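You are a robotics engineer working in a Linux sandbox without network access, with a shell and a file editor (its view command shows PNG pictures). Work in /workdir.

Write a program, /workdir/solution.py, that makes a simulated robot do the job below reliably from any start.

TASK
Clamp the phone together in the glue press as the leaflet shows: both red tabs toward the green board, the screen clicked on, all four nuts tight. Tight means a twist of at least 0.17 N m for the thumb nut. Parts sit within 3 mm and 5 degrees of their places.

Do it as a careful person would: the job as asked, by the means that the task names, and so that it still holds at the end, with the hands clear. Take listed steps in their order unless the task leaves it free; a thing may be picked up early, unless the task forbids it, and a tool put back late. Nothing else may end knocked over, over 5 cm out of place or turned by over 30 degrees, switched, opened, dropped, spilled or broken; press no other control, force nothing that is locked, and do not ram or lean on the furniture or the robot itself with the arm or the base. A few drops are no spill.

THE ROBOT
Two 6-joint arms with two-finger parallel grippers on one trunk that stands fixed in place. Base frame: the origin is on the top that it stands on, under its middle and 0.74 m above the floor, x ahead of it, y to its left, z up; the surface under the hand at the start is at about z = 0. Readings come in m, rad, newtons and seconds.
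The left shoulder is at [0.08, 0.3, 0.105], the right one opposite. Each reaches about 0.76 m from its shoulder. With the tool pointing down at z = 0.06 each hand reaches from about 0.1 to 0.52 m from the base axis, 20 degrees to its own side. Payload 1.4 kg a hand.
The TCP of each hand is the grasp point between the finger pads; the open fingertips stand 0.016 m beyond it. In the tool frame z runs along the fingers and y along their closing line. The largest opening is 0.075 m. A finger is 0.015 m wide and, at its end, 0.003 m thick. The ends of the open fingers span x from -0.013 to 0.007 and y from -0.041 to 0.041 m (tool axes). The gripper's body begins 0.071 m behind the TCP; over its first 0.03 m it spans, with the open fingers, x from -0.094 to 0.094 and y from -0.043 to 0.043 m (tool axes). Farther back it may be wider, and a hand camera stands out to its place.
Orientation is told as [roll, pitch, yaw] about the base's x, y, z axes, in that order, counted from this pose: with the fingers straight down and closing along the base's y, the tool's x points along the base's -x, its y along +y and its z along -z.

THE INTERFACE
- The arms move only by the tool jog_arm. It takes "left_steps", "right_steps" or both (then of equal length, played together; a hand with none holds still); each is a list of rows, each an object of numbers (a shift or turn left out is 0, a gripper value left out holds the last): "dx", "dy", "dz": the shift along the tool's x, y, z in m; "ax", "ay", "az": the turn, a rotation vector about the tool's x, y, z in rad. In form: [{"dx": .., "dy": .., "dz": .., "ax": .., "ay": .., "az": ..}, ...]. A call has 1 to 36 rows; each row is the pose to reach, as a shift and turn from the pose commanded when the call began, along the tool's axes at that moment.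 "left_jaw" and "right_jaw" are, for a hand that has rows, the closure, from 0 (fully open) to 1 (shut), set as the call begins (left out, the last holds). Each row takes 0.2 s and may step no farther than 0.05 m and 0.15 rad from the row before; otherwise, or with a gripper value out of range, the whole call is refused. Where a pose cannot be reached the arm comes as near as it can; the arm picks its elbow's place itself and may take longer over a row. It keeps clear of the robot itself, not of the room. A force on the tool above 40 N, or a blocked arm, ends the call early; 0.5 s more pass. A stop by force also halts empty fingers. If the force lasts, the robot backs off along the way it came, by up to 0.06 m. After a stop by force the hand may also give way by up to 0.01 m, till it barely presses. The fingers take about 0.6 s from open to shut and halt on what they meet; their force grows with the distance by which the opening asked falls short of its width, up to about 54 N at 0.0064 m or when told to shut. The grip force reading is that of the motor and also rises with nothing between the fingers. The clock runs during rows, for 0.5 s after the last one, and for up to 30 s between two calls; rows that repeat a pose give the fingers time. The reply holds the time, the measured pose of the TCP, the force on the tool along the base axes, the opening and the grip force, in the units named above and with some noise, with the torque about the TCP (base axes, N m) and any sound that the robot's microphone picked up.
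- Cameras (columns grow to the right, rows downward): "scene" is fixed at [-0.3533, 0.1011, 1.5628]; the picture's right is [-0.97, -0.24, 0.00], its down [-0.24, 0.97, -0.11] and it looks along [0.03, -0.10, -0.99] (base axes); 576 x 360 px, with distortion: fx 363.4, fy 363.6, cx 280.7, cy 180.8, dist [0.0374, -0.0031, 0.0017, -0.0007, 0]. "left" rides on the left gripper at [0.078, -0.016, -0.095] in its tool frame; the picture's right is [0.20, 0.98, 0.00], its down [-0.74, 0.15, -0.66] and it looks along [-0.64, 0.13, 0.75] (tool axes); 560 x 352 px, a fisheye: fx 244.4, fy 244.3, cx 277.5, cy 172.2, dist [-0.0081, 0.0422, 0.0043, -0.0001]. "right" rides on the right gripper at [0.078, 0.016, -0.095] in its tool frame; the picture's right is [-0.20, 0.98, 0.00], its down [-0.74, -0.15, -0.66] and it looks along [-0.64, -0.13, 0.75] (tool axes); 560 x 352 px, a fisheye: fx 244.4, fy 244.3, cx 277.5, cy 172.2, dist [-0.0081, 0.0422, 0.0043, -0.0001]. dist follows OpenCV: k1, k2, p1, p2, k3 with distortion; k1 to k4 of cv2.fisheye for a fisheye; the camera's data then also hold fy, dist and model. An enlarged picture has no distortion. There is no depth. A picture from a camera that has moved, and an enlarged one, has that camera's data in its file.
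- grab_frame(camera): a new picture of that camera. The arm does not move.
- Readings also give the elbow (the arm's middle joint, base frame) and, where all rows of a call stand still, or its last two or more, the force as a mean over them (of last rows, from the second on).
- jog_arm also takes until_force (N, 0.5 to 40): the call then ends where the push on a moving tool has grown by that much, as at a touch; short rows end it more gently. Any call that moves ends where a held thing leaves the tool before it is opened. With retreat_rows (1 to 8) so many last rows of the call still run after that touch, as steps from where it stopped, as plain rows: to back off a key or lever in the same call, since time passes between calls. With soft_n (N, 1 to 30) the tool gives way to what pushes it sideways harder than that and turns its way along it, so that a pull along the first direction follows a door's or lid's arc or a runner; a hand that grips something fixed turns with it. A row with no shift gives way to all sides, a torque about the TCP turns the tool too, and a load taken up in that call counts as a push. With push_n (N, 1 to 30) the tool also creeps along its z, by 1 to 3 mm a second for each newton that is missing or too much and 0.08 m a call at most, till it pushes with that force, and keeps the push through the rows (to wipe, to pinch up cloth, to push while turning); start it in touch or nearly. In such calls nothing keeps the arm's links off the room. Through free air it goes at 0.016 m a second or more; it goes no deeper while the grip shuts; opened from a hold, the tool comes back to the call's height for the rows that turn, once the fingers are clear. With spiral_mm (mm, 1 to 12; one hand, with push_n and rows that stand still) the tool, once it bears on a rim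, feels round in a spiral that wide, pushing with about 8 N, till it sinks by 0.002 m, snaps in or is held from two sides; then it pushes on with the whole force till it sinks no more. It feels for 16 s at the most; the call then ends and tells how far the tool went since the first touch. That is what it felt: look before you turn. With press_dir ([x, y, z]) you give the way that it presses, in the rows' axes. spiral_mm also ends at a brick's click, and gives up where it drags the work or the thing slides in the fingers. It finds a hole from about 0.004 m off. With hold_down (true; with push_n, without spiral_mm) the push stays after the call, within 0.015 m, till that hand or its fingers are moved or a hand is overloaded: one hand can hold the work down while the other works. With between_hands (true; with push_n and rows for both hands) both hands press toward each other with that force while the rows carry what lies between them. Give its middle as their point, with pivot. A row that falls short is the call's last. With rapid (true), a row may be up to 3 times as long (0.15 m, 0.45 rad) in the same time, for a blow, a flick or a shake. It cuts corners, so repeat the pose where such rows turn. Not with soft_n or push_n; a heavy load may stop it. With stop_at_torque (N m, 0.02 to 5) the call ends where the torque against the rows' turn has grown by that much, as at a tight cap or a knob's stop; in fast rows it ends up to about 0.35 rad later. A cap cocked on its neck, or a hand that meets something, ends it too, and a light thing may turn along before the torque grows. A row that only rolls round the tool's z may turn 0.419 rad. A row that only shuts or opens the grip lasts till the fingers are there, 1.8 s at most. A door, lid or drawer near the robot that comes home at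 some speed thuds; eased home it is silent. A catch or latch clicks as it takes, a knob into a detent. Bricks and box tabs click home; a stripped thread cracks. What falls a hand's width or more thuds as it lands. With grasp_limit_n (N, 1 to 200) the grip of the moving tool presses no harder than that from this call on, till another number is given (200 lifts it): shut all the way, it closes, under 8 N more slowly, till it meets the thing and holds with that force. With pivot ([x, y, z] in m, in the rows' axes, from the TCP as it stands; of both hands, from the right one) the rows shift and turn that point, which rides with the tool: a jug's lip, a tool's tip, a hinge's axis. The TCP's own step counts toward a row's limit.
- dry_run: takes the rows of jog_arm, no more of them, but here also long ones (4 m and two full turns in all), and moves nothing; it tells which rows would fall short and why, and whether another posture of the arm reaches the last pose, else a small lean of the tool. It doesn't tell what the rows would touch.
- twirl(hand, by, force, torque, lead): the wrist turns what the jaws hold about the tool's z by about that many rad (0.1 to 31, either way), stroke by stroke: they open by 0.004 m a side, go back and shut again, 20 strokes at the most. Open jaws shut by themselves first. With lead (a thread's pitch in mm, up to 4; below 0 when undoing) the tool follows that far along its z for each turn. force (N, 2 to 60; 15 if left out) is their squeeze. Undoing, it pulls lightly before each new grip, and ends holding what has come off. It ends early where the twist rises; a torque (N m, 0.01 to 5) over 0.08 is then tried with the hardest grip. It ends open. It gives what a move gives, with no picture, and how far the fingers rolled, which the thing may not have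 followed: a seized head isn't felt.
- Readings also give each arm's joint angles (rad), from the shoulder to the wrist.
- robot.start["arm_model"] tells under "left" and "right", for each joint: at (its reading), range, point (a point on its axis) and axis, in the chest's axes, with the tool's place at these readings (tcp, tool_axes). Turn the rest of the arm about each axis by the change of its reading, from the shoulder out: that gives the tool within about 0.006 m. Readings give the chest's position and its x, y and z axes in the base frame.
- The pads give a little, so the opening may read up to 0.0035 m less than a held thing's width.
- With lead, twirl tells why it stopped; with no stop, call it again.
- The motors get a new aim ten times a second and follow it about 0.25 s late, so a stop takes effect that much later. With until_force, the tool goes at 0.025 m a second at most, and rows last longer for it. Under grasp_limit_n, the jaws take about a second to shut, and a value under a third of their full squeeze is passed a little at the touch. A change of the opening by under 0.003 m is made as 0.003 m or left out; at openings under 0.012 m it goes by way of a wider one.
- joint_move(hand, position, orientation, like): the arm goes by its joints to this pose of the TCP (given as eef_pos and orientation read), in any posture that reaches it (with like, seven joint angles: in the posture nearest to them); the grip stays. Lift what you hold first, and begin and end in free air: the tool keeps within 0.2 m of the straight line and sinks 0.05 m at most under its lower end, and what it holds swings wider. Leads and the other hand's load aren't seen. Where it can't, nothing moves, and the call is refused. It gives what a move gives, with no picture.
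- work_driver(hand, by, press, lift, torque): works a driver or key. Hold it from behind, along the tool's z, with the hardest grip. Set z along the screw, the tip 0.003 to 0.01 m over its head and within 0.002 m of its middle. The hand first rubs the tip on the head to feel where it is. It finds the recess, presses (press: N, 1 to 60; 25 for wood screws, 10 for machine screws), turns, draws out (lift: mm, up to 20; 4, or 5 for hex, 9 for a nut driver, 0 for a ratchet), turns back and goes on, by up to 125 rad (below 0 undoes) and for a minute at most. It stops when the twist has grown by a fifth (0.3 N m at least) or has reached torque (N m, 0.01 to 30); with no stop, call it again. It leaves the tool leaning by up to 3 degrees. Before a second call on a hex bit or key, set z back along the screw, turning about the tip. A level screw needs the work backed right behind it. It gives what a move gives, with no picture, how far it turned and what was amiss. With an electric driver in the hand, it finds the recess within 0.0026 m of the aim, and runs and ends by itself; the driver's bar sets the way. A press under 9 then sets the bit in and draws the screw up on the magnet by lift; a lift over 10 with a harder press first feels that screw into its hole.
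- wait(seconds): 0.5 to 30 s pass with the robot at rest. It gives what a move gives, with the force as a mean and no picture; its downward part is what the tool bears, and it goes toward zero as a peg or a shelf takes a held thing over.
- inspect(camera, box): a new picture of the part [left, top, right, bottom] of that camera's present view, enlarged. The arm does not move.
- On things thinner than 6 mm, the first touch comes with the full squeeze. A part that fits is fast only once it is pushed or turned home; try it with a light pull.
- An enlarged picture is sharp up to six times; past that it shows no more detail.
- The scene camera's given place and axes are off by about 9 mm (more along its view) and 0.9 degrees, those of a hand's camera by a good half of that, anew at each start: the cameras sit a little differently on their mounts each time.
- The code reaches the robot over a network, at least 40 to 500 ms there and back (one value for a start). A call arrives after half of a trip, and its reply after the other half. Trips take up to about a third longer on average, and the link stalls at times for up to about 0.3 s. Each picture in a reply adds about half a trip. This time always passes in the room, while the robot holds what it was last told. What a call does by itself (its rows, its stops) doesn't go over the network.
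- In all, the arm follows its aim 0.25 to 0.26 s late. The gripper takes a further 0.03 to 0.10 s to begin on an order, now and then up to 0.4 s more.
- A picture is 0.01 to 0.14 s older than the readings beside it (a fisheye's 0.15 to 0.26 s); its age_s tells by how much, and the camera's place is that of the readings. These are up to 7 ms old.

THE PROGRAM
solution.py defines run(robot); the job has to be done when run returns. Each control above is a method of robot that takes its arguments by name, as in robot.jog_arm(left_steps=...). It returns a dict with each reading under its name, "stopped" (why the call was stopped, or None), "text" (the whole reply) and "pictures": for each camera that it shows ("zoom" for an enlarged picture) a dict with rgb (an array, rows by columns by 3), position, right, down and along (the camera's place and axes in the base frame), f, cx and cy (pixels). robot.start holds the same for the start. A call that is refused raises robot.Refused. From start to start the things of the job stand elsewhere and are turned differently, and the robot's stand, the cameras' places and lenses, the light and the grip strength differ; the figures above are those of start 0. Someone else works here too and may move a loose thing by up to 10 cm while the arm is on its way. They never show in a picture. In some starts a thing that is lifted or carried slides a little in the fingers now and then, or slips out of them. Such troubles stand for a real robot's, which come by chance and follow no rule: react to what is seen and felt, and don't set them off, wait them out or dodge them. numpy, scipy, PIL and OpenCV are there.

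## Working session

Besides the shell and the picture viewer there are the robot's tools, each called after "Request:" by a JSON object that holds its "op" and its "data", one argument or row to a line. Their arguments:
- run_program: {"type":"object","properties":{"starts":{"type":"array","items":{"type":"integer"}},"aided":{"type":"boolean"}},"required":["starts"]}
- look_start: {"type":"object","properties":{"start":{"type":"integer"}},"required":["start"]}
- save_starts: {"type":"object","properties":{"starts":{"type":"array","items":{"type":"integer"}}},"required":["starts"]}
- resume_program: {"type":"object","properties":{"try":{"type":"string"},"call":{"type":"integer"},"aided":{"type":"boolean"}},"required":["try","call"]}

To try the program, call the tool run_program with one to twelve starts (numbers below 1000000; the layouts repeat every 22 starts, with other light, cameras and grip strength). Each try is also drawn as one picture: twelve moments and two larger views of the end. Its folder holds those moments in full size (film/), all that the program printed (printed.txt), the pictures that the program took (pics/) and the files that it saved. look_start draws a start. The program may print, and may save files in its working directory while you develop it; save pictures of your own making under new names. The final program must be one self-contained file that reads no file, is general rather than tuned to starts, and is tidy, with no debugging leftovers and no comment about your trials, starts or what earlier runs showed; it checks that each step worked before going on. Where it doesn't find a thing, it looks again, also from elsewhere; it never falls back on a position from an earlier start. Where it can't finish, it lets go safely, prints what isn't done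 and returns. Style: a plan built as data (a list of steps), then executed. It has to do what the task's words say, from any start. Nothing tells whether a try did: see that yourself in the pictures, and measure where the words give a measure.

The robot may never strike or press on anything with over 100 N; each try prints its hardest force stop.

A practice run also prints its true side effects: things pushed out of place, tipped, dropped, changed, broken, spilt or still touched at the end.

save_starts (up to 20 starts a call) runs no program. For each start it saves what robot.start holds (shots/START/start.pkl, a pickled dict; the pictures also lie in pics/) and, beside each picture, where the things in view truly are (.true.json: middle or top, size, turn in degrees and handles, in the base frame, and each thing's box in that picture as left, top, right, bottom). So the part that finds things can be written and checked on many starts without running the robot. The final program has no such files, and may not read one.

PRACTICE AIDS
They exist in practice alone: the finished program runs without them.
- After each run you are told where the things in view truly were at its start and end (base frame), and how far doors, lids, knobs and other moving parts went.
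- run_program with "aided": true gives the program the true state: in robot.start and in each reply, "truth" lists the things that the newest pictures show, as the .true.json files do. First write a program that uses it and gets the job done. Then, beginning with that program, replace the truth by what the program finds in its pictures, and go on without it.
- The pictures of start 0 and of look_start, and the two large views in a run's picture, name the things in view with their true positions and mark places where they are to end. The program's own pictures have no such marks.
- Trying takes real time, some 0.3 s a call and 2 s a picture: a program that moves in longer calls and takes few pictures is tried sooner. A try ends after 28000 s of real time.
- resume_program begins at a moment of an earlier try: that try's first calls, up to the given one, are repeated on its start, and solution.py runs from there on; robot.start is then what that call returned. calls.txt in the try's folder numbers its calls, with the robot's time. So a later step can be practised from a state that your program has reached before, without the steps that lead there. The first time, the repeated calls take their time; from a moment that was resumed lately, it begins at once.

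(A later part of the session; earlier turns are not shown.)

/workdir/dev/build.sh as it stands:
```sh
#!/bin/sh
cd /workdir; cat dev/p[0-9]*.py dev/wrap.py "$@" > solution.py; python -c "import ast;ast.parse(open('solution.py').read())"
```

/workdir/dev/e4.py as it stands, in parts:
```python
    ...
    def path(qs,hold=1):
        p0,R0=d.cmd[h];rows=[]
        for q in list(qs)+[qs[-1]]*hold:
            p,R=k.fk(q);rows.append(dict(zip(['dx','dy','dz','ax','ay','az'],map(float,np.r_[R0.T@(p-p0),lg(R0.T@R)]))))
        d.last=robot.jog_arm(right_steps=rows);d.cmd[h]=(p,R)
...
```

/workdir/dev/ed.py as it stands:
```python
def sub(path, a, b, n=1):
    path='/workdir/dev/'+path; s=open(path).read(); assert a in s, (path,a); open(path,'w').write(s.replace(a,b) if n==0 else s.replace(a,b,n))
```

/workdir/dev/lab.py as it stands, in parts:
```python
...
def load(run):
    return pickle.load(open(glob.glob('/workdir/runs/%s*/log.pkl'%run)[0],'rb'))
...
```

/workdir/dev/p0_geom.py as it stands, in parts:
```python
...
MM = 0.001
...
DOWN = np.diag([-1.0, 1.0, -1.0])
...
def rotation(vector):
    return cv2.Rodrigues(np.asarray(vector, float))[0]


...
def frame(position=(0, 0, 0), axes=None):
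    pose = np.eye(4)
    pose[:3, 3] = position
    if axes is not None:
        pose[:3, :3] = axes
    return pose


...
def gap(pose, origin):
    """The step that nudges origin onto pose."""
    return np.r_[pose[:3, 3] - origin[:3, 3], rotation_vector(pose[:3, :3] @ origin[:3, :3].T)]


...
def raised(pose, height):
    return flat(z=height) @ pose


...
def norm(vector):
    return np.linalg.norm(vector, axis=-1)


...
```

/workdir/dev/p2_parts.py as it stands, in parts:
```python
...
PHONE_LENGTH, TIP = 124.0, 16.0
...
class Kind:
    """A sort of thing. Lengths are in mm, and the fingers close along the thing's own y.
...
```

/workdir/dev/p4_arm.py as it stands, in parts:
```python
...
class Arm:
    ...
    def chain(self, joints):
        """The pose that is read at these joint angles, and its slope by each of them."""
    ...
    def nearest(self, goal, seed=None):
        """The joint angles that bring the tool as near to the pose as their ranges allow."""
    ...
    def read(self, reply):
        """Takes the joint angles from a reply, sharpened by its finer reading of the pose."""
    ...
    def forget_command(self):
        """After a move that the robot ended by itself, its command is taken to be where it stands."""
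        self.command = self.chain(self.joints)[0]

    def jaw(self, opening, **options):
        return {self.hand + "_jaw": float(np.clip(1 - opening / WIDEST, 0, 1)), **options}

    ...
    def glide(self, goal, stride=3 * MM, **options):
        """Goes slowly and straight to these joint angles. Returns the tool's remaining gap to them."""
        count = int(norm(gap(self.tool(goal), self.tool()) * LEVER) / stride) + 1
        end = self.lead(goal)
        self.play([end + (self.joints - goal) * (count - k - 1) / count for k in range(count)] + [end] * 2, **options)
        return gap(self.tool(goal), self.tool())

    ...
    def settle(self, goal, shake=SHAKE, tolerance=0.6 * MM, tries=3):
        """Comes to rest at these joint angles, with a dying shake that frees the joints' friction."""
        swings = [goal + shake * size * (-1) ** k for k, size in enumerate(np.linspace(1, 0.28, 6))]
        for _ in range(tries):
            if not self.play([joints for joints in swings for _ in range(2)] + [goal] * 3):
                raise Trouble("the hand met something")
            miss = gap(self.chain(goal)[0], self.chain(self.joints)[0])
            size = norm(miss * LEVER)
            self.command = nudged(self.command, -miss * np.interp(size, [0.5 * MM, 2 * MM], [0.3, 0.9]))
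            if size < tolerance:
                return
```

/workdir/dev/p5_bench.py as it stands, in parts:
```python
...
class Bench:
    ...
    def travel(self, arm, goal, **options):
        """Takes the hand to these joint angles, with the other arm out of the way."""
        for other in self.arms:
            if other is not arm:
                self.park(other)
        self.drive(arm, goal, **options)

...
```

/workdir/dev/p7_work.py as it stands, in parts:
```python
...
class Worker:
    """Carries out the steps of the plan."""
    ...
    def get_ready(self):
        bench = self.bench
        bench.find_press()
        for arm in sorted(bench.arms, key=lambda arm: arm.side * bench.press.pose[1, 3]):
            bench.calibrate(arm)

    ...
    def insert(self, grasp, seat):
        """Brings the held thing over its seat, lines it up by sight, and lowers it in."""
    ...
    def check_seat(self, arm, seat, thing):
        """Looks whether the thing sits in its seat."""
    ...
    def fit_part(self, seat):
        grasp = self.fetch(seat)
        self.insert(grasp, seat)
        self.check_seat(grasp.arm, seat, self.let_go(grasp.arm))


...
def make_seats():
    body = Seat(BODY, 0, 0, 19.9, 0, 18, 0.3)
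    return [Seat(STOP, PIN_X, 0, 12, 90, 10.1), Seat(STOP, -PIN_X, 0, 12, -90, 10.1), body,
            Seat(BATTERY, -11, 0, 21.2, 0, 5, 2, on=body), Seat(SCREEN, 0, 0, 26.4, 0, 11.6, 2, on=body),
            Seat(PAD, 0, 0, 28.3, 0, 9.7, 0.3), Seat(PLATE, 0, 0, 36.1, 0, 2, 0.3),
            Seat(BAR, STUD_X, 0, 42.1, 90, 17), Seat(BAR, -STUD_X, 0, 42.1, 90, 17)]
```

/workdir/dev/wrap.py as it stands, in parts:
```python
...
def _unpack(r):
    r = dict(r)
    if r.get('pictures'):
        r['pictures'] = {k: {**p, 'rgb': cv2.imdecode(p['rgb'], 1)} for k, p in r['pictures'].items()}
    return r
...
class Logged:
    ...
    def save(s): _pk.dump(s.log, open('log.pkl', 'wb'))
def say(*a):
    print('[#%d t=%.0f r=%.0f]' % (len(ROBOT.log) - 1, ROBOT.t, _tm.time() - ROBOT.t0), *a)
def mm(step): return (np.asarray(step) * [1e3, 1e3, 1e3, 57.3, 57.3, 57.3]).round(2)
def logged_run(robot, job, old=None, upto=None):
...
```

```bash
cd /workdir && cat dev/lab.py dev/rec.py tmp/t8.py tmp/t9.py; cat runs/010_start0/printed.txt | cut -c1-220
```

```text
"""development helpers (not part of the solution)"""
import os,pickle,sys,time,glob,json
_D=os.path.dirname(os.path.abspath(__file__))
for _f in sorted(glob.glob(_D+'/p[0-9]*.py')): exec(compile(open(_f).read(),_f,'exec'))
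np.set_printoptions(precision=4,suppress=True,linewidth=170)
def overlay(view,items,scene=(),k=1,reach=3,gain=1.3):
    im=np.clip(view.image[:,:,::-1]*gain,0,255).astype(np.uint8);im=cv2.resize(im,None,fx=k,fy=k,interpolation=cv2.INTER_CUBIC)
    for m,T in items:
        idx,n,off,cl=match_edges(view,m,T,[s for s in scene if s[1] is not T],reach)
        for p,o,c in zip(view.project(carry(T,m.points[idx])),off,cl):
            col=(0,255,0) if abs(o)<1.3 and c>.25 else (255,0,255)
            cv2.circle(im,tuple(((p+.5)*k*16-8).astype(int).tolist()),14,col,-1,cv2.LINE_AA,4)
    return im
def tile(ims,cols,out='/workdir/tmp/a.png',size=None):
    if size: ims=[cv2.resize(a,(size,int(size*a.shape[0]/a.shape[1])),interpolation=cv2.INTER_AREA) for a in ims]
    W=max(a.shape[1] for a in ims);rows=[]
    for i in range(0,len(ims),cols):
        r=ims[i:i+cols];row=np.zeros((max(a.shape[0] for a in r),W*cols,3),np.uint8)
        for j,a in enumerate(r): row[:a.shape[0],j*W:j*W+a.shape[1]]=a
        rows.append(row)
    cv2.imwrite(out,np.vstack(rows))
def fit_params(build,par,free,obs,iters=4,verbose=True):
    """obs: list of [views,pose,spread,scene,expected(,variant)]; refines free entries of dict par"""
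    from scipy.spatial import cKDTree
    for it in range(iters):
        cache={}
        def get(var):
            if var not in cache:
                m=build(par,*var);D=[];key=lambda a:np.c_[a.points,a.normals[0]*1e-3+a.normals[1]*1e-3,a.owner]
                for k in free:
                    q=dict(par);q[k]+=.01;m2=build(q,*var)
                    d,j=cKDTree(key(m2)).query(key(m));dd=(m2.points[j]-m.points)/.01
                    dd-=m.tangents*np.sum(dd*m.tangents,1)[:,None];dd[norm(dd)>3e-3]=0;D.append(dd)
                cache[var]=m,np.array(D)
            return cache[var]
        H=np.eye(len(free))*1.;g=np.zeros(len(free));R=[]
        for o in obs:
            views,T,sp,scene,ex=o[:5];m,D=get(tuple(o[5:]));f=fit_pose(views,m,T,sp,scene,(6,4,3,2),ex);o[1]=T=f.pose
            A=[];b=[];w=[]
            for v in views:
                idx,n,off,cl=match_edges(v,m,T,scene,8 if it<iters-3 else 3);W=carry(T,m.points[idx]);L=carry(inverse(v.pose),W)
                pull=(np.c_[n,-np.sum(n*L[:,:2],1)/L[:,2]]*v.f/L[:,2:])@v.pose[:3,:3].T
                A.append(np.c_[pull,np.cross(W-T[:3,3],pull),np.einsum('kni,ni->nk',D[:,idx],pull@T[:3,:3])]);b.append(off);w.append(cl/(1+(off/(3 if it<iters-3 else .8))**2))
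            A=np.vstack(A);b=np.concatenate(b);w=np.concatenate(w);N=A.T@(A*w[:,None]);r=A.T@(w*b);P=np.diag(1/np.square(sp));N[:6,:6]+=P;r[:6]+=P@gap(ex,T)
            S=N[6:,:6]@np.linalg.inv(N[:6,:6]);H+=N[6:,6:]-S@N[:6,6:];g+=r[6:]-S@r[:6];R.append(np.abs(b[w>.1]))
        d=np.linalg.solve(H,g)
        for k,x in zip(free,d): par[k]+=x
        if verbose and it in(0,iters-1): print('med %.3f'%np.median(np.concatenate(R)),' '.join('%s=%.2f(%.2f)'%(k,par[k],s) for k,s in zip(free,np.sqrt(np.diag(np.linalg.inv(H))))))
    return par
def ortho(view,T,z,xr,yr,k=8,gamma=.6,grid=10,plane='xy'):
    xs=np.arange(xr[0],xr[1],1/k)+.5/k;ys=np.arange(yr[1],yr[0],-1/k)-.5/k;X,Y=np.meshgrid(xs,ys);Z=np.full(X.shape,z)
    P=np.stack({'xy':[X,Y,Z],'xz':[X,Z,Y],'yz':[Z,X,Y]}[plane],-1)*MM
    im=(255*(np.clip(sample(view.image,view.project(carry(T,P))),0,255)/255)**gamma)[:,:,::-1].astype(np.uint8).copy()
    for x in range(-200,200,grid):
        u=int((x-xr[0])*k);v=int((yr[1]-x)*k)
        cv2.line(im,(u,0),(u,8),(0,255,255));cv2.putText(im,str(x),(u-8,20),0,.35,(0,255,255));cv2.line(im,(0,v),(8,v),(0,255,255));cv2.putText(im,str(x),(9,v+4),0,.35,(0,255,255))
        for y in range(-200,200,grid): cv2.circle(im,(u,int((yr[1]-y)*k)),1,(0,255,255),-1)
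    return im
exec(open(_D+'/wrap.py').read())
def load(run):
    return pickle.load(open(glob.glob('/workdir/runs/%s*/log.pkl'%run)[0],'rb'))
def truth(s):
    seen={}
    for f in glob.glob('/workdir/shots/%d/pics/000_*.true.json'%s):
        for t in json.load(open(f))['things']:
            c=t.get('centre') or t.get('top') or t.get('middle')
            if c: seen[(t['name'],tuple(c))]=t
    return seen
NAMES={'end stop':STOP,'open phone body':BODY,'slim battery':BATTERY,'replacement screen':SCREEN,'press pad':PAD,'pressure plate':PLATE,'clamp bar':BAR,'thumb nut':NUT}
def true_poses(tr):
    out=[]
    for (name,c),t in tr.items():
        if name in NAMES:
            k=NAMES[name]; yaw=np.radians(t['yaw']+(90 if k in(STOP,BAR) else 0))
            T=flat(*c,yaw)@frame(-k.model.middle); out.append((k,T,t.get('tilt',0)))
    return out
def mkview(image,f,centre,fish,pose):
    v=View.__new__(View); v.image,v.f,v.centre,v.fisheye,v.pose=image,f,centre,fish,pose
    v.size=np.array(image.shape[1::-1]); v.hsv=cv2.cvtColor(image,cv2.COLOR_RGB2HSV); v.shades={}; return v
def replay(run,exp,upto=None):
    exec(open(_D+'/'+exp+'.py').read(),globals()); log=load(run); logged_run(None,job,old=log[:upto] if upto else log); return log
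def record(run,exp,upto=None,quiet=True,src=None):
    """replays a run with its own solution.py and records the fits in enlarged pictures"""
    d=glob.glob('/workdir/runs/%s*/'%run)[0]; g={'__name__':'x'}
    exec(compile(open(src or d+'solution.py').read(),'sol','exec'),g)
    rec=[]; orig=g['fit_pose']
    def fp(views,model,start,spread,scene=(),reaches=(12,6,3,2),expected=None):
        f=orig(views,model,start,spread,scene,reaches,expected); v=views[0]
        if len(views)==1 and v.fisheye is None and g['ROBOT'].t>0:
            nm=lambda m:next((k for k,x in g.items() if isinstance(x,g['Kind']) and x.model is m),None)
            rec.append(dict(n=len(g['ROBOT'].log)-1,kind=nm(model),caller=[fr.name for fr in __import__('traceback').extract_stack()[-4:-1]],start=start,pose=f.pose,spread=spread,reaches=reaches,support=f.support,count=f.count,
                 view=(v.image.astype(np.float16),v.f,v.centre,v.fisheye,v.pose),opening=[a.opening for a in g['W'].bench.arms if not a.parked][:1],fingers=v.riders[0][1] if v.riders else None,scene=[(nm(m),T) for m,T in scene]))
        return f
    g['fit_pose']=fp
    if quiet: g['say']=lambda *a:None
    log=load(run); g['logged_run'](None,g['job'],old=log[:upto] if upto else log)
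    pickle.dump(rec,open('/workdir/tmp/rec_%s.pkl'%run,'wb')); return g
def recs(run):
    out=[]
    for r in pickle.load(open('/workdir/tmp/rec_%s.pkl'%run,'rb')):
        if r['kind'] is None: continue
        v=mkview(r['view'][0].astype(np.float32),*r['view'][1:]); v.riders=[(hand_model(round(r['opening'][0]*1e3)),r['fingers'])] if r['fingers'] is not None else ()
        r['v']=v; r['K']=globals()[r['kind']]; r['sc']=[(globals()[k].model,T) for k,T in r['scene'] if k]; r['who']=next((c for c in r['caller'][::-1] if c not in('refit','<listcomp>','<genexpr>')),''); out.append(r)
    return out
import sys; sys.path.insert(0,'/workdir/dev'); from lab import *
record(sys.argv[1],None)
import sys; sys.path.insert(0,'/workdir/dev'); from lab import *; import lab
ims=[]
for run in sys.argv[2:]:
  for r in recs(run):
    if r['kind'] in sys.argv[1].split(','):
        im=overlay(r['v'],[(r['K'].model,r['pose'])],r['sc'],gain=1.3); cv2.putText(im,'%s #%d %s %.2f'%(run,r['n'],r['who'],r['support']),(5,15),0,.5,(0,255,255)); ims.append(im)
tile(ims,3)
import sys; sys.path.insert(0,'/workdir/dev'); from lab import *; import lab
log=load(sys.argv[1])
class R: start=lab._unpack(log[0][2])
print(R.start['text'][:10] if 'text' in R.start else '')
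arms={h:Arm(R,h) for h in HANDS}
for n,(name,kw,r,t) in enumerate(log):
    if name!='jog_arm': continue
    h='left' if 'left_steps' in kw else 'right'; a=arms[h]; q0=a.joints.copy()
    s=kw[h+'_steps'][-1]; prev=a.command; a.command=a.command@nudged(np.eye(4),np.array([s.get(k,0) for k in ROW_KEYS])); a.read(r)
    qc=a.nearest(a.command,a.joints)
    if int(sys.argv[2])<=n<=int(sys.argv[3]): print(n,h[0],'%2d'%len(kw[h+'_steps']),'moved',((a.joints-q0)*1e3).round().astype(int),'\tcmd-read',((qc-a.joints)*1e3).round(1),'\t',lab.mm(gap(a.command,a.chain(a.joints)[0])).round(1),r[h+'_contact_force'])
[#7 t=17 r=25]   press 0.84 571 [-0.83 -2.9   4.11  0.25  0.52 -0.55] f 244
[#9 t=24 r=33]   press 0.92 595 [ 0.27  1.19 -1.04 -0.03  0.5   0.06] f 244
[#11 t=27 r=38]   press 0.89 552 [-0.58 -1.21 -0.64  0.12  0.89 -0.24] f 244
[#13 t=30 r=42]   press 0.91 620 [ 0.38 -1.02  0.91 -0.33  0.38 -0.2 ] f 244
[#15 t=32 r=47]   press 0.91 553 [ 1.4  -0.53 -0.27  0.11 -0.06 -0.02] f 244
[#16 t=32 r=54] leaflet 403 0.65 [ 12.77 346.1    2.73  -0.1   -0.34  -1.28]
[#16 t=32 r=54] left errors [ 0.008  0.014  0.002  0.006  0.021 -0.007 -0.004  0.     0.002 -0.006  0.004 -0.    -0.     0.    -0.     0.002 -0.003 -0.002 -0.    -0.    -0.     0.007  0.003  0.012] fingers [ 0.45 -0.27  
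[#16 t=32 r=90] things 
     phone body     [238. 119.  12.   0.   3. -92.] merit 125 NEW 
     screen         [334. 117.   9.   1.  -0. -91.] merit 80 NEW 
     pressure plate [ 335. -289.   17.   -1.    1.   81.] merit 63 NEW 
     end stop       [ 338. -114.   -0.   -0.    0.  -91.] merit 60 NEW 
     clamp bar      [ 405. -304.    8.    1.    1.   94.] merit 56 NEW 
     thumb nut      [176.   5.   1.  -0.  -0.  -0.] merit 52 NEW 
     battery        [107. -13.  -1.  -1.  -1.  86.] merit 50 NEW 
     thumb nut      [ 146. -136.    1.    1.   -0.   -0.] merit 47 NEW 
     end stop       [434. -61.  -1.  -1.   1.  99.] merit 46 NEW 
     clamp bar      [ 459. -303.    5.    1.    2.   93.] merit 45 NEW 
     thumb nut      [235.  22.   2.   1.   3.   0.] merit 44 NEW 
     pad            [ 241. -316.    9.    1.   -1.   95.] merit 25 NEW 
     thumb nut      [ 90. 181.   1.  -3.  -1.  -0.] merit 18 NEW GONE []
[#23 t=80 r=130]   press 0.86 598 [-0.14  0.24  2.18  0.13  0.01  0.07] f 244
[#25 t=86 r=137]   press 0.91 620 [ 1.37  0.49  0.36  0.45  0.52 -0.02] f 244
[#27 t=88 r=141]   press 0.92 571 [ 1.41  0.52  0.08 -0.3  -0.15  0.23] f 244
[#29 t=92 r=147]   press 0.92 595 [ 0.2  -0.88 -0.34  0.44  0.19  0.38] f 244
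[#31 t=98 r=154]   press 0.87 557 [-0.31  0.32 -0.7   0.22  0.09  0.09] f 244
[#32 t=98 r=156] right errors [-0.021  0.008 -0.003 -0.008 -0.023 -0.02  -0.001  0.002  0.004 -0.007 -0.002 -0.001 -0.008 -0.    -0.    -0.002 -0.002 -0.006  0.    -0.001 -0.001 -0.005  0.002 -0.005] fingers [ 0.49  0.49
[#32 t=98 r=163] things GONE []
[#32 t=98 r=163] ===== end stop
[#32 t=98 r=170] plan right end stop direct cost 2.48 hold [ -7.51   1.97  26.56  -7.86 -27.96   1.96] open 0.0339
[#34 t=114 r=186] things GONE []
[#36 t=122 r=197]   close 0.72 146 0.72 [ 1.07  0.89 -4.81  1.68  3.23  0.93] at [436.17 -56.99  -6.58   4.46   0.82 101.42] f 748
[#38 t=126 r=201]   down [ 1.26  0.17 -1.81  0.61  0.02 -0.06] [3.4, 1.8, 8.3]
[#39 t=127 r=203]   down [ 0.21  1.27 -2.26  0.44 -0.06 -0.09] [-1.4, -0.4, 1.7]
[#40 t=128 r=205]   grip 0.0195 42.0 [-0.54  0.    5.21  0.   -0.07  0.  ]
[#43 t=136 r=226]   press 0.97 257 [-2.49 -1.55 -0.65 -0.3   0.54 -0.08] f 544
[#43 t=136 r=226]   load 0.91 134 [ 4.33  0.18 -5.92 -1.25  2.44 -0.09]
[#43 t=136 r=226]   off [ 0.41  0.62 -6.63 -1.27 -1.72 -0.33]
[#45 t=137 r=231]   press 0.97 253 [-0.85 -0.22  0.03 -0.32  0.13  0.18] f 509
[#45 t=137 r=231]   load 0.95 143 [ 0.13  0.08 -0.15 -0.28  0.37  0.02]
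[#45 t=137 r=231]   off [ 0.17  0.26 -0.64 -0.31 -0.34  0.23]
[#48 t=148 r=254]   settled [ 1.12  0.2   1.24  0.05  0.04 -0.05]
[#49 t=150 r=258]   lowered 6.1 [-0.19  0.17 -0.94 -0.1   0.15  0.08] [-0.8, 0.3, 0.1]
[#50 t=152 r=262]   lowered 0.0 [ 0.45  0.29  0.54  0.13 -0.19  0.09] [-2.5, -2.2, 0.8]
[#54 t=157 r=270]   press 0.92 579 [-0.31 -0.76  0.39 -0.18  0.12  0.03] f 448
[#54 t=157 r=270]   seat 0.86 168 0.96 [ 1.28 -0.48 -0.2   0.05 -2.95  0.34]
[#54 t=157 r=270] ===== end stop
[#54 t=157 r=271] plan right end stop direct cost 2.29 hold [   0.      2.23   26.07    0.    -12.59 -179.57] open 0.0339
[#56 t=162 r=282] things GONE []
[#58 t=169 r=293]   close 0.81 167 0.81 [ 1.33 -0.77  1.44 -0.96 -0.52  0.16] at [ 337.57 -113.82    1.52    0.57   -0.97  -90.94] f 757
[#60 t=173 r=298]   down [-0.49  0.88 -2.01  0.15 -0.14  0.18] [-0.2, -0.3, 0.7]
[#61 t=174 r=299]   down [ 0.92  0.04 -0.17 -0.06 -0.14  0.02] [1.5, 1.3, 0.0]
[#62 t=176 r=301]   grip 0.0195 41.7 [0.63 0.   4.26 0.   0.22 0.  ]
[#65 t=183 r=320]   press 0.95 297 [-1.03  2.29 -0.02  0.5  -0.17  0.08] f 569
[#65 t=183 r=320]   load 0.88 122 [-0.45 -0.14 -1.04  0.61  0.08  0.15]
[#65 t=183 r=320]   off [-1.86  0.36 -1.79  0.77 -0.5  -0.02]
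[#67 t=190 r=335]   settled [-0.35 -0.29  0.27 -0.07 -0.16  0.07]
[#68 t=192 r=338]   lowered 6.1 [ 0.4  -0.15  0.41  0.12 -0.3  -0.01] [-0.1, -0.8, -0.2]
[#69 t=194 r=342]   lowered 0.0 [ 0.39  0.27 -0.63  0.23 -0.24  0.05] [0.9, -0.3, 3.8]
[#73 t=199 r=352]   press 0.93 476 [-0.13  0.54  0.95  0.46  0.09 -0.03] f 470
[#73 t=199 r=352]   seat 0.86 193 0.95 [ 1.13 -0.15 -0.49  0.33 -3.   -0.26]
[#73 t=199 r=352] ===== phone body
[#73 t=199 r=353] plan right phone body direct cost 0.39 hold [  2.5   -0.    17.79  14.12  -0.   179.46] open 0.0726
[#75 t=204 r=361] things GONE []
[#77 t=207 r=367]   close 0.99 538 0.89 [-0.46 -0.56  1.25 -0.08 -0.28  0.06] at [236.12 120.04  15.77   0.78   0.62 -91.92] f 517
[#79 t=210 r=371]   down [-0.11  1.01 -0.01  0.06 -0.15  0.15] [-0.8, -0.6, 0.8]
[#80 t=211 r=373]   down [-0.91 -1.52 -1.71 -0.27  0.22  0.07] [0.6, 0.6, 0.2]
[#81 t=213 r=376]   grip 0.0578 26.1 [ 2.01  0.    1.21 -0.    0.21  0.  ]
[#84 t=219 r=389]   press 0.84 201 [-1.02  1.13 -0.22  0.42  0.14  0.01] f 511
[#84 t=219 r=389]   load 0.99 505 [ 0.   -0.05  0.99 -0.13  0.08  0.  ]
[#84 t=219 r=389]   off [ 0.37  2.35  1.74  0.58 -0.28  0.6 ]
[#87 t=230 r=410]   settled [-0.27  2.64  0.96  0.25  0.05 -0.11]
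[#88 t=231 r=413]   lowered 14.0 [ 1.88 -0.87  0.41  0.1  -0.09 -0.07] [0.6, -0.2, 0.6]
[#89 t=234 r=419]   lowered 0.3 [ 0.63  0.22  0.35  0.22 -0.03  0.12] [0.3, 0.7, 2.5]
[#93 t=238 r=427]   press 0.91 315 [-0.16  0.51  0.18  0.42  0.37 -0.03] f 531
[#93 t=238 r=427]   seat 1.0 478 0.96 [-0.87 -1.02 -0.05  0.44 -0.04 -0.11]
[#93 t=238 r=427] ===== battery
[#93 t=238 r=442] plan right battery relay to [150. -60.   0.   0.   0.   0.] cost 0.34 hold [ 0.   0.  16.8  0.   0.   0. ] open 0.0501
[#95 t=256 r=464] things GONE []
[#97 t=275 r=501]   close 0.76 136 0.84 [-0.56 -0.18  2.34 -0.07  0.27 -0.24] at [107.73 -13.09  -1.14   0.65  -1.44  85.2 ] f 918
[#99 t=278 r=504]   down [-0.72 -0.75 -1.66  0.21  0.03  0.11] [0.5, 3.7, 9.7]
[#100 t=280 r=505]   down [ 0.25 -0.9  -1.96 -0.11  0.02 -0.08] [1.8, 3.0, 5.1]
[#101 t=281 r=508]   grip 0.035 25.6 [1.21 0.   1.77 0.   0.15 0.  ]
[#106 t=293 r=528] plan right battery direct cost 1.65 hold [  0.     0.    16.8    0.    -0.   180.01] open 0.0501
[#108 t=304 r=538] things GONE []
[#110 t=310 r=547]   close 0.93 168 0.87 [ 0.19 -0.66  0.9  -0.46  0.93 -0.13] at [147.26 -59.25  -0.91  -0.33   0.28   0.11] f 925
[#112 t=313 r=549]   down [ 0.31  0.82 -1.18  0.42 -0.05  0.07] [-1.4, 0.2, 8.4]
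[#113 t=314 r=550]   down [ 1.02  0.3  -1.14  0.07 -0.11 -0.03] [0.2, 0.3, 5.0]
[#114 t=316 r=552]   grip 0.0353 20.9 [ 0.95  0.    1.    0.   -0.08  0.  ]
[#117 t=323 r=561]   press 0.87 251 [-0.32 -0.1  -0.33  0.46 -0.   -0.  ] f 487
[#117 t=323 r=561]   load 0.84 57 [-0.41  0.   -1.56 -0.16 -1.44 -0.25]
[#117 t=323 r=561]   off [ 1.05 -1.75 -1.27 -0.92 -0.24 -0.3 ]
[#120 t=334 r=573]   settled [-0.55  0.01 -0.03 -0.04 -0.04 -0.  ]
[#121 t=335 r=575]   lowered 2.0 [-0.32 -0.25  1.29  0.12 -0.04 -0.04] [2.0, 2.0, 6.4]
[#125 t=341 r=582]   press 0.9 335 [ 0.15 -1.2   0.66  0.25  0.23 -0.05] f 503
[#125 t=341 r=582]   seat 0.81 34 0.47 [ 0.15  1.41  0.04 -0.1  -0.23  0.02]
[#125 t=341 r=582] ===== screen
[#125 t=341 r=583] plan right screen direct cost 1.72 hold [  4.94  -0.    15.26  28.16  -0.   177.8 ] open 0.07210000000000001
[#127 t=345 r=588] things GONE []
[#129 t=348 r=592]   close 0.98 259 0.97 [ 0.19 -1.13  2.05  0.23 -0.18  0.04] at [332.43 117.37  15.1    0.69   0.19 -91.85] f 549
[#131 t=351 r=595]   down [ 0.83 -1.23  0.31 -0.07  0.04 -0.07] [-2.0, -2.5, -0.2]
[#132 t=352 r=596]   down [ 1.23 -1.13 -0.06 -0.04  0.04 -0.17] [-0.2, 1.2, -0.5]
[#133 t=354 r=598]   grip 0.0574 16.3 [ 0.67  0.    1.44 -0.   -0.1   0.  ]
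[#136 t=360 r=608]   press 0.9 221 [-0.3  -0.24 -1.09  0.13  0.17 -0.23] f 466
[#136 t=360 r=608]   load 0.96 188 [ 1.16 -0.1  -0.06  0.05  0.08  0.27]
[#136 t=360 r=608]   off [ 0.26  1.39  2.12  0.58 -0.15  0.33]
[#139 t=372 r=625]   settled [-0.6   1.24  0.52  0.04 -0.01 -0.07]
[#140 t=373 r=629]   lowered 7.6 [-0.21 -0.79  0.21  0.03 -0.13  0.12] [0.4, -0.8, -0.1]
[#141 t=375 r=632]   lowered 2.0 [-0.13  0.07 -0.    0.06 -0.15  0.11] [0.2, 0.2, 5.2]
[#145 t=380 r=640]   press 0.85 325 [-0.68  1.18  0.63  0.18  0.03  0.04] f 446
[#145 t=380 r=640]   seat 0.96 184 0.83 [ 0.57  0.59  0.71  0.11 -0.07 -0.4 ]
[#145 t=380 r=640] end
```

```bash
cd /workdir && ls runs/010_start0 runs/010_start0/pics | head -80; tail -5 runs/010_start0/calls.txt | cut -c1-300
```

```text
runs/010_start0:
calls.txt
film
film.png
log.pkl
pics
printed.txt
solution.py

runs/010_start0/pics:
000_left.json
000_left.png
000_right.json
000_right.png
000_scene.json
000_scene.png
004_left.json
004_left.png
007_left.json
007_left.png
009_left.json
009_left.png
012_left.json
012_left.png
014_left.json
014_left.png
017_left.json
017_left.png
019_left.json
019_left.png
020_zoom.json
020_zoom.png
024_right.json
024_right.png
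027_right.json
027_right.png
029_right.json
029_right.png
032_right.json
032_right.png
034_right.json
034_right.png
037_right.json
037_right.png
040_right.json
040_right.png
041_zoom.json
041_zoom.png
044_right.json
044_right.png
047_zoom.json
047_zoom.png
056_zoom.json
056_zoom.png
058_zoom.json
058_zoom.png
069_zoom.json
069_zoom.png
072_right.json
072_right.png
074_zoom.json
074_zoom.png
083_zoom.json
083_zoom.png
092_zoom.json
092_zoom.png
094_right.json
094_right.png
097_zoom.json
097_zoom.png
105_zoom.json
105_zoom.png
115_zoom.json
115_zoom.png
118_right.json
118_right.png
121_zoom.json
121_zoom.png
133_right.json
133_right.png
141 374.8 s jog_arm
142 376.9 s jog_arm
143 378.2 s jog_arm
144 380.0 s jog_arm
145 380.1 s inspect
```

```bash
cd /workdir && python tmp/t8.py BODY,BATTERY,SCREEN 010_start0 && python -c "
import cv2; a=cv2.imread('/workdir/tmp/a.png'); print(a.shape)"
```

```text
(2240, 1680, 3)
```

View /workdir/tmp/a.png

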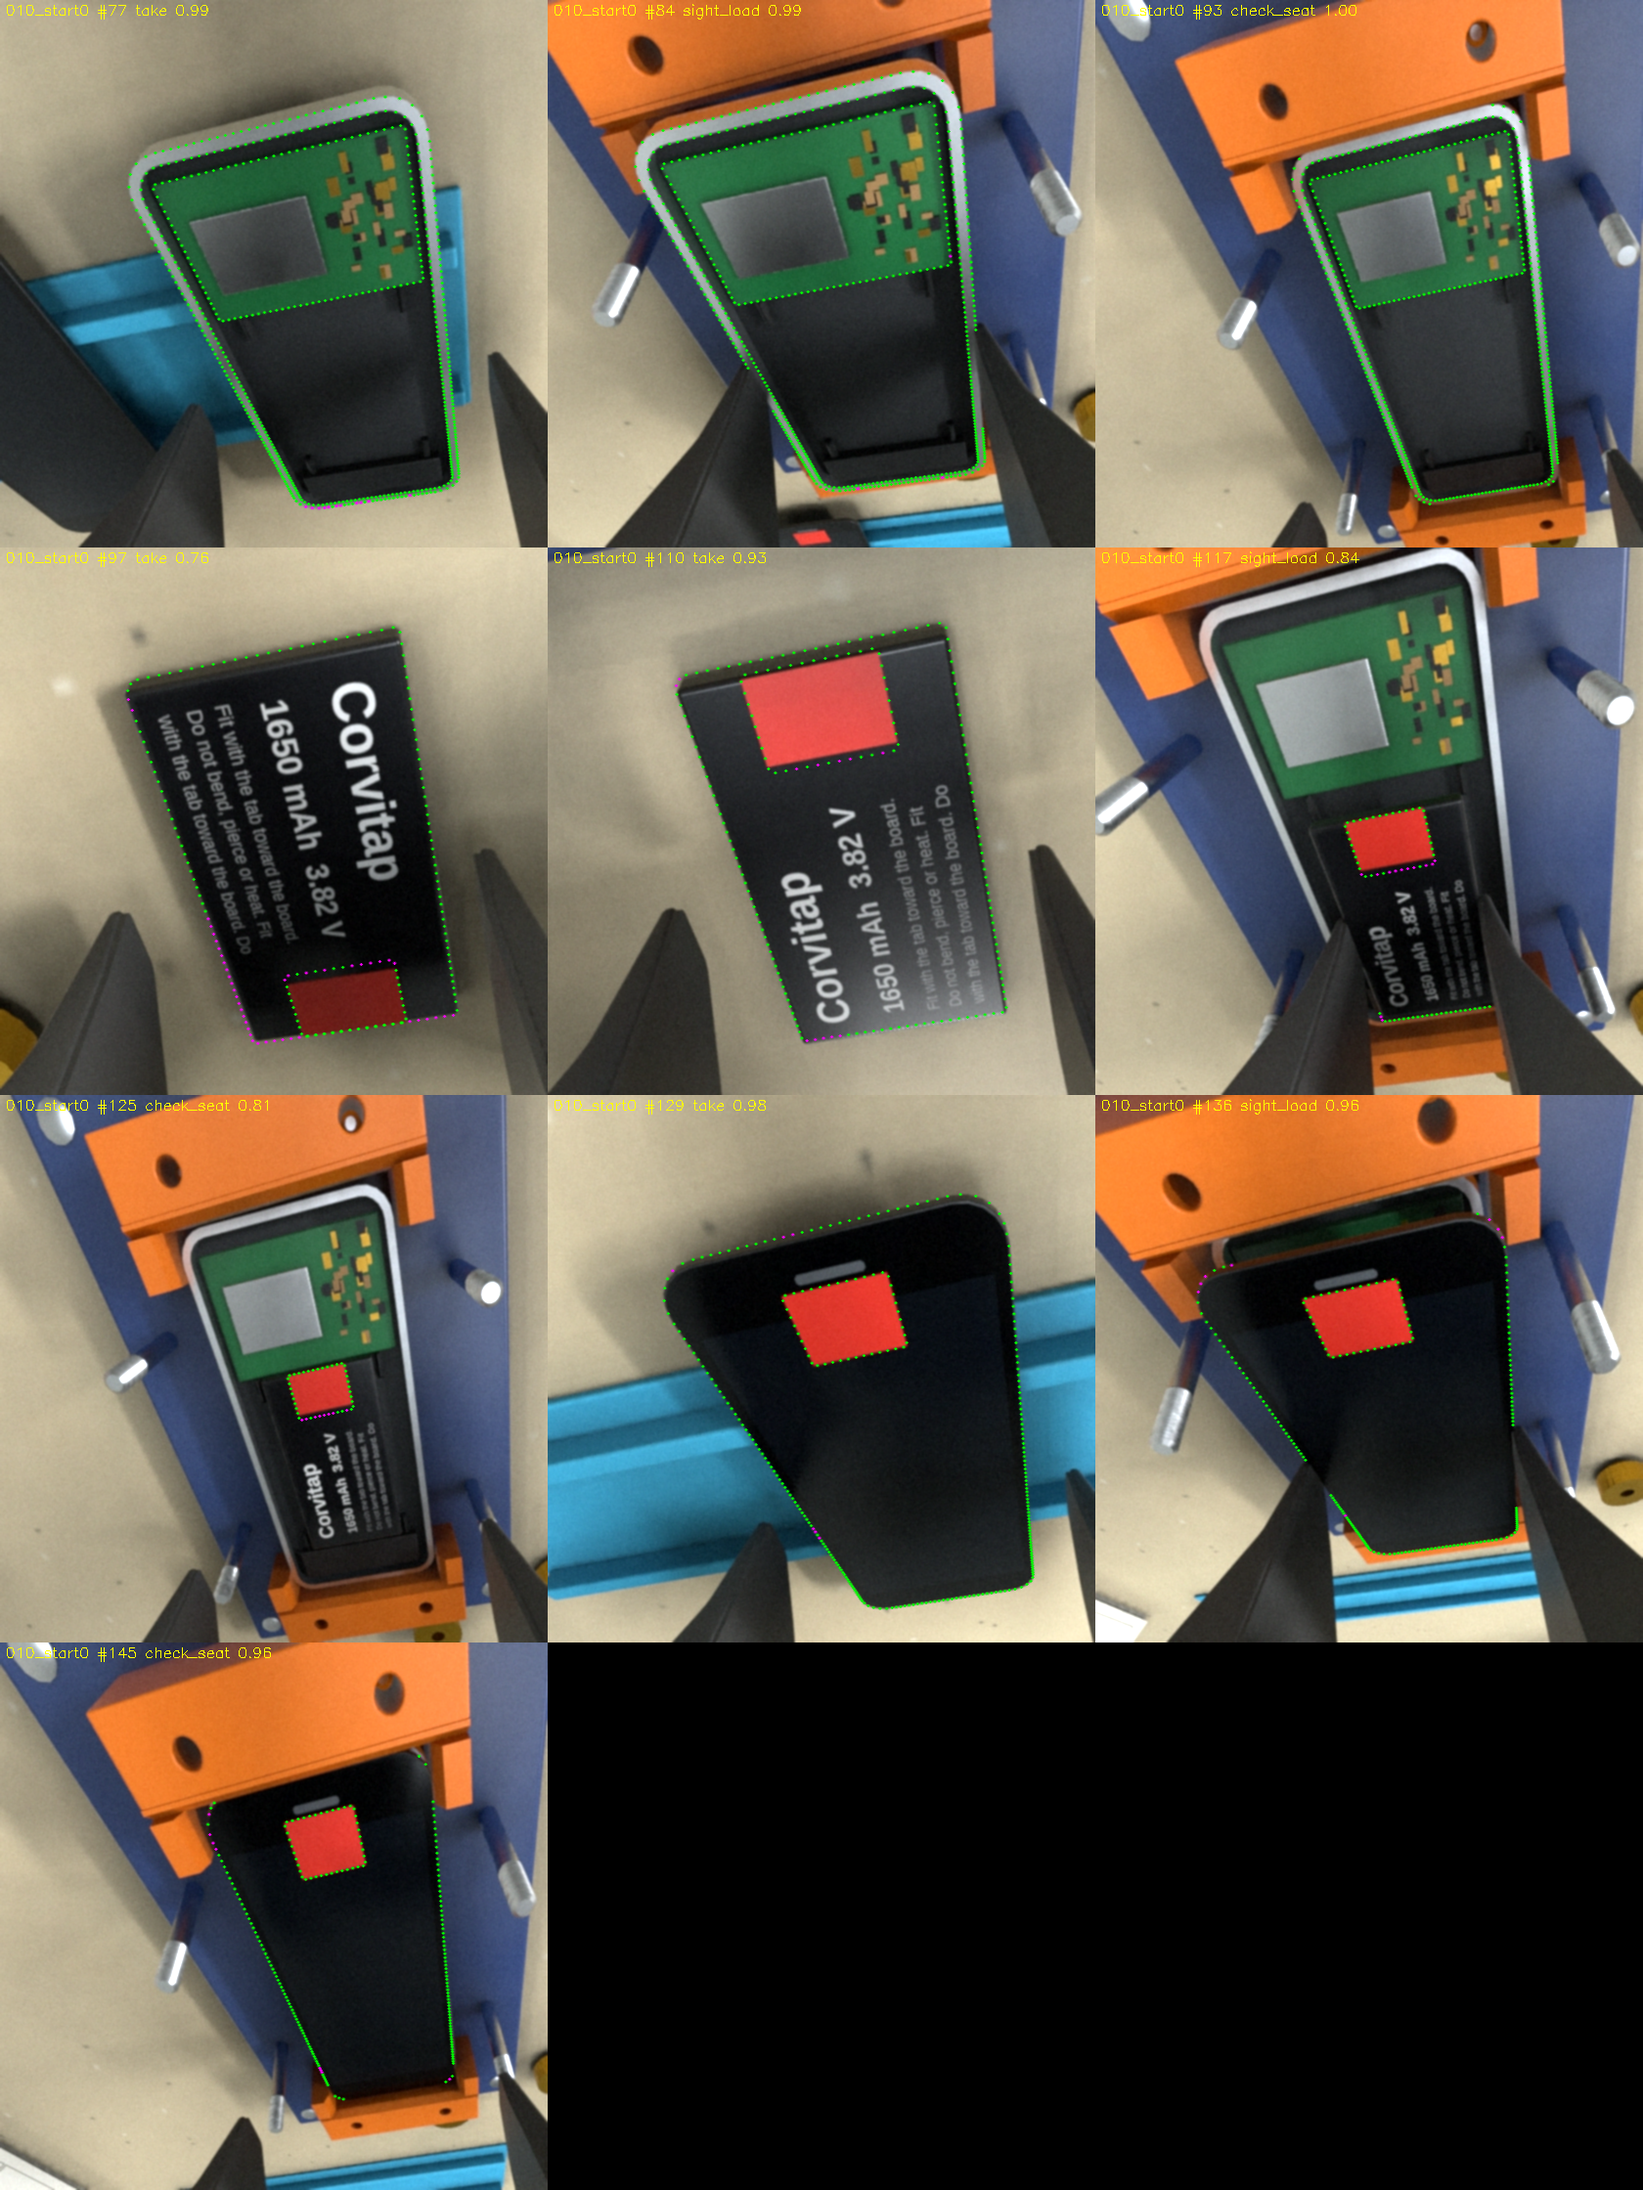

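View /workdir/runs/010_start0/film.png

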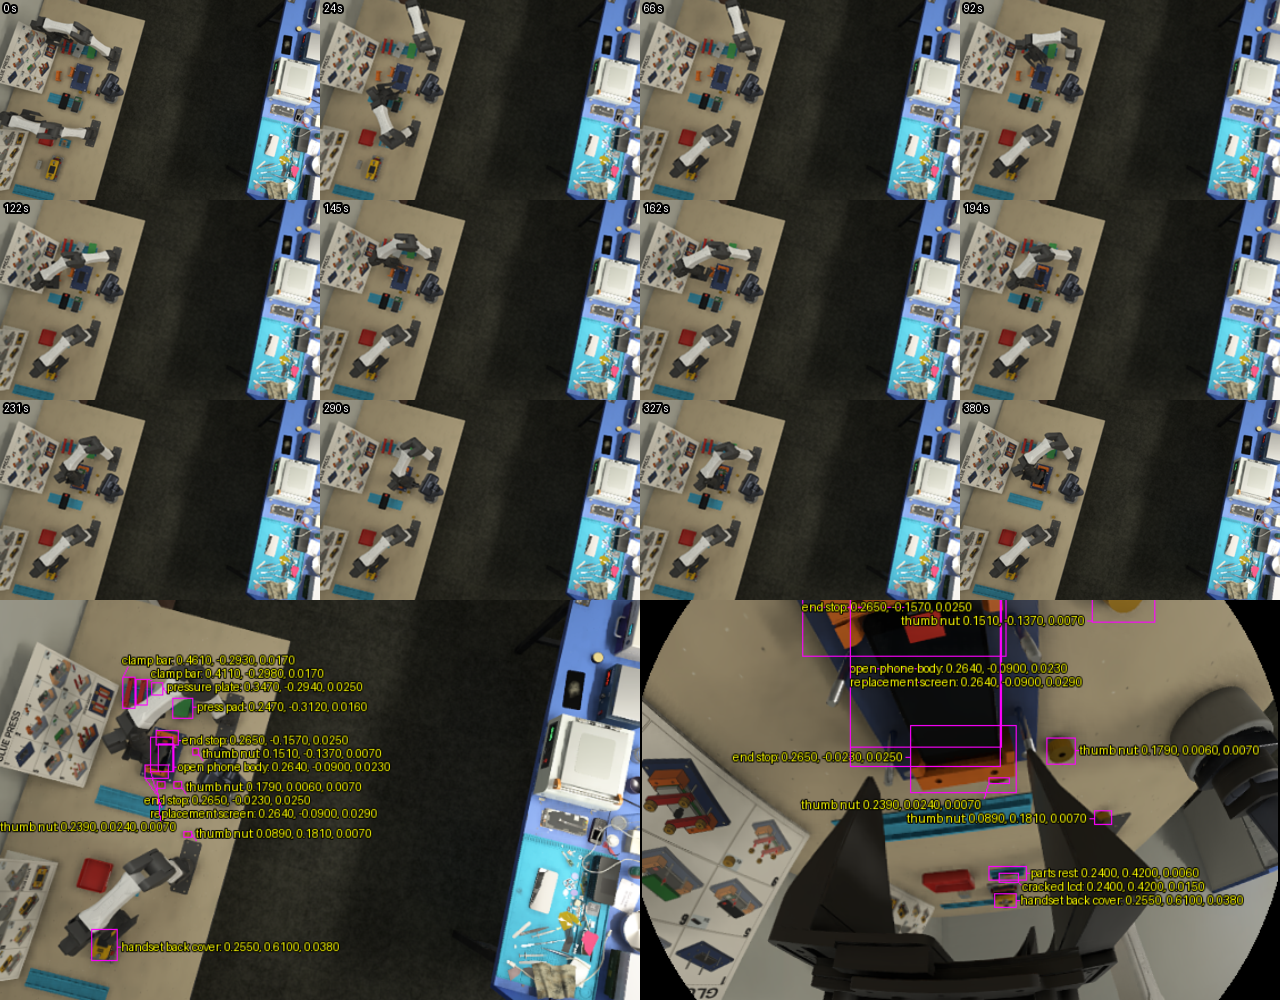

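```bash
cd /workdir && cat >> dev/wrap.py <<'EOF'
import io as _io
def _names(): return {id(v): k for k, v in globals().items() if isinstance(v, (Kind, Model, Logged)) or isinstance(v, type) and v.__module__ == Kind.__module__ and k == v.__name__ and k[0] != '_' and not hasattr(__import__('builtins'), k)}
def dump_state(state, path):
    names = _names()
    class P(_pk.Pickler):
        def persistent_id(s, o): return names.get(id(o))
    with open(path, 'wb') as f: P(f).dump(state)
def load_state(path):
    class U(_pk.Unpickler):
        def persistent_load(s, k): return globals()[k]
    return U(open(path, 'rb')).load()
def checkpoint(state):
    dump_state(state, 'ck_%03d.pkl' % (len(ROBOT.log) - 1))
def resumed_run(robot, job, run, n):
    """job(robot, state) from the checkpoint after call n of an earlier try"""
    global ROBOT
    import glob
    d = glob.glob('/workdir/runs/%s*/' % run)[0]; old = _pk.load(open(d + 'log.pkl', 'rb'))
    ROBOT = Logged(robot, old, n if robot is not None else None); ROBOT.log = old[:n + 1]
    ROBOT.last = next(_unpack(e[2]) for e in ROBOT.log[::-1] if not isinstance(e[2], str) and 't' in e[2]); ROBOT.t = ROBOT.last['t']
    try: job(ROBOT, load_state(d + 'ck_%03d.pkl' % n))
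    except EndOfLog: print('end of log')
    except Exception: _tb.print_exc(file=__import__('sys').stdout)
    finally:
        say('end')
        if robot is not None: ROBOT.save()
EOF
cat > tmp/mkck.py <<'EOF'
import sys; sys.path.insert(0,'/workdir/dev'); from lab import *; import lab
run=sys.argv[1]; os.chdir(glob.glob('/workdir/runs/%s*/'%run)[0])
def job(robot):
    w = Worker(robot); w.get_ready(); seats=make_seats(); lab.checkpoint((w,seats))
    for seat in seats[:5]:
        w.fit_part(seat); lab.checkpoint((w,seats))
lab.say=lambda *a:None
logged_run(None,job,old=load(run))
EOF
(python tmp/mkck.py 010_start0 & python tmp/mkck.py 010_start12; wait); ls -la runs/010_*/ck*
```

```text
-rw-r--r-- 1 agent agent 1744680 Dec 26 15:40 runs/010_start0/ck_032.pkl
-rw-r--r-- 1 agent agent 1746537 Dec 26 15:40 runs/010_start0/ck_054.pkl
-rw-r--r-- 1 agent agent 1747659 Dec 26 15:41 runs/010_start0/ck_073.pkl
-rw-r--r-- 1 agent agent 1748794 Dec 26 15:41 runs/010_start0/ck_093.pkl
-rw-r--r-- 1 agent agent 1749923 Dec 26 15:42 runs/010_start0/ck_125.pkl
-rw-r--r-- 1 agent agent 1751061 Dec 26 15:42 runs/010_start0/ck_145.pkl
-rw-r--r-- 1 agent agent 1744690 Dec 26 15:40 runs/010_start12/ck_032.pkl
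-rw-r--r-- 1 agent agent 1745980 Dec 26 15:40 runs/010_start12/ck_050.pkl
-rw-r--r-- 1 agent agent 1747115 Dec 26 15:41 runs/010_start12/ck_069.pkl
-rw-r--r-- 1 agent agent 1748242 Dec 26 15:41 runs/010_start12/ck_088.pkl
-rw-r--r-- 1 agent agent 1749303 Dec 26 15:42 runs/010_start12/ck_124.pkl
-rw-r--r-- 1 agent agent 1750437 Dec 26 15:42 runs/010_start12/ck_145.pkl
```

```bash
cd /workdir && cat > dev/e8.py <<'EOF'
def job(robot, state):
    global W
    W, seats = state; w = W; bench = w.bench
    arm = next(a for a in bench.arms if not a.parked); h = arm.hand
    def off(): return mm(gap(arm.chain(arm.joints)[0], arm.command))
    for rows in (1, 1, 1, 1, 2, 2, 2, 2, 8, 8, 8, 8):
        arm.read(robot.jog_arm(**{h + '_steps': [{'dz': 0.0}] * rows})); say('hold', rows, off())
    for _ in range(3):
        arm.read(robot.wait(seconds=1)); say('wait', off())
    # click
    screen = seats[4].thing
    tool = min((screen.pose @ frame((0, 0, 0.002 + TIP * MM), rotation((0, 0, s)) @ DOWN) for s in np.arange(4) * np.pi / 2), key=lambda T: norm(gap(T, arm.tool())))
    bench.travel(arm, arm.nearest(raised(tool, 0.012)), **arm.jaw(0, grasp_limit_n=20))
    arm.glide(arm.nearest(raised(tool, 0.002), arm.joints))
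    for force in (6, 10, 14, 18, 22, 26):
        r = arm.read(robot.jog_arm(**{h + '_steps': [{'dz': 0.0}] * 10}, push_n=force))
        say('push', force, mm(gap(arm.tool(), tool)), r[h + '_contact_force'], off())
        if 'click' in r['text'].lower(): break
    arm.forget_command()
    arm.glide(arm.nearest(raised(tool, 0.02), arm.joints))
    say('up', mm(gap(arm.tool(), raised(tool, 0.02))))
    w.check_seat(arm, seats[4], screen)
    checkpoint((w, seats))
    for seat in seats[5:]:
        say('=====', seat.kind.name)
        w.fit_part(seat)
        checkpoint((w, seats))
def run(robot): resumed_run(robot, job, '010_start0', 145)
EOF
cd dev && python - <<'EOF'
from ed import sub
sub('p4_arm.py', "np.interp(size, [0.5 * MM, 2 * MM], [0.3, 0.9])", "0.3")
EOF
cd .. && dev/build.sh dev/e8.py
```

```text
(no output)
```

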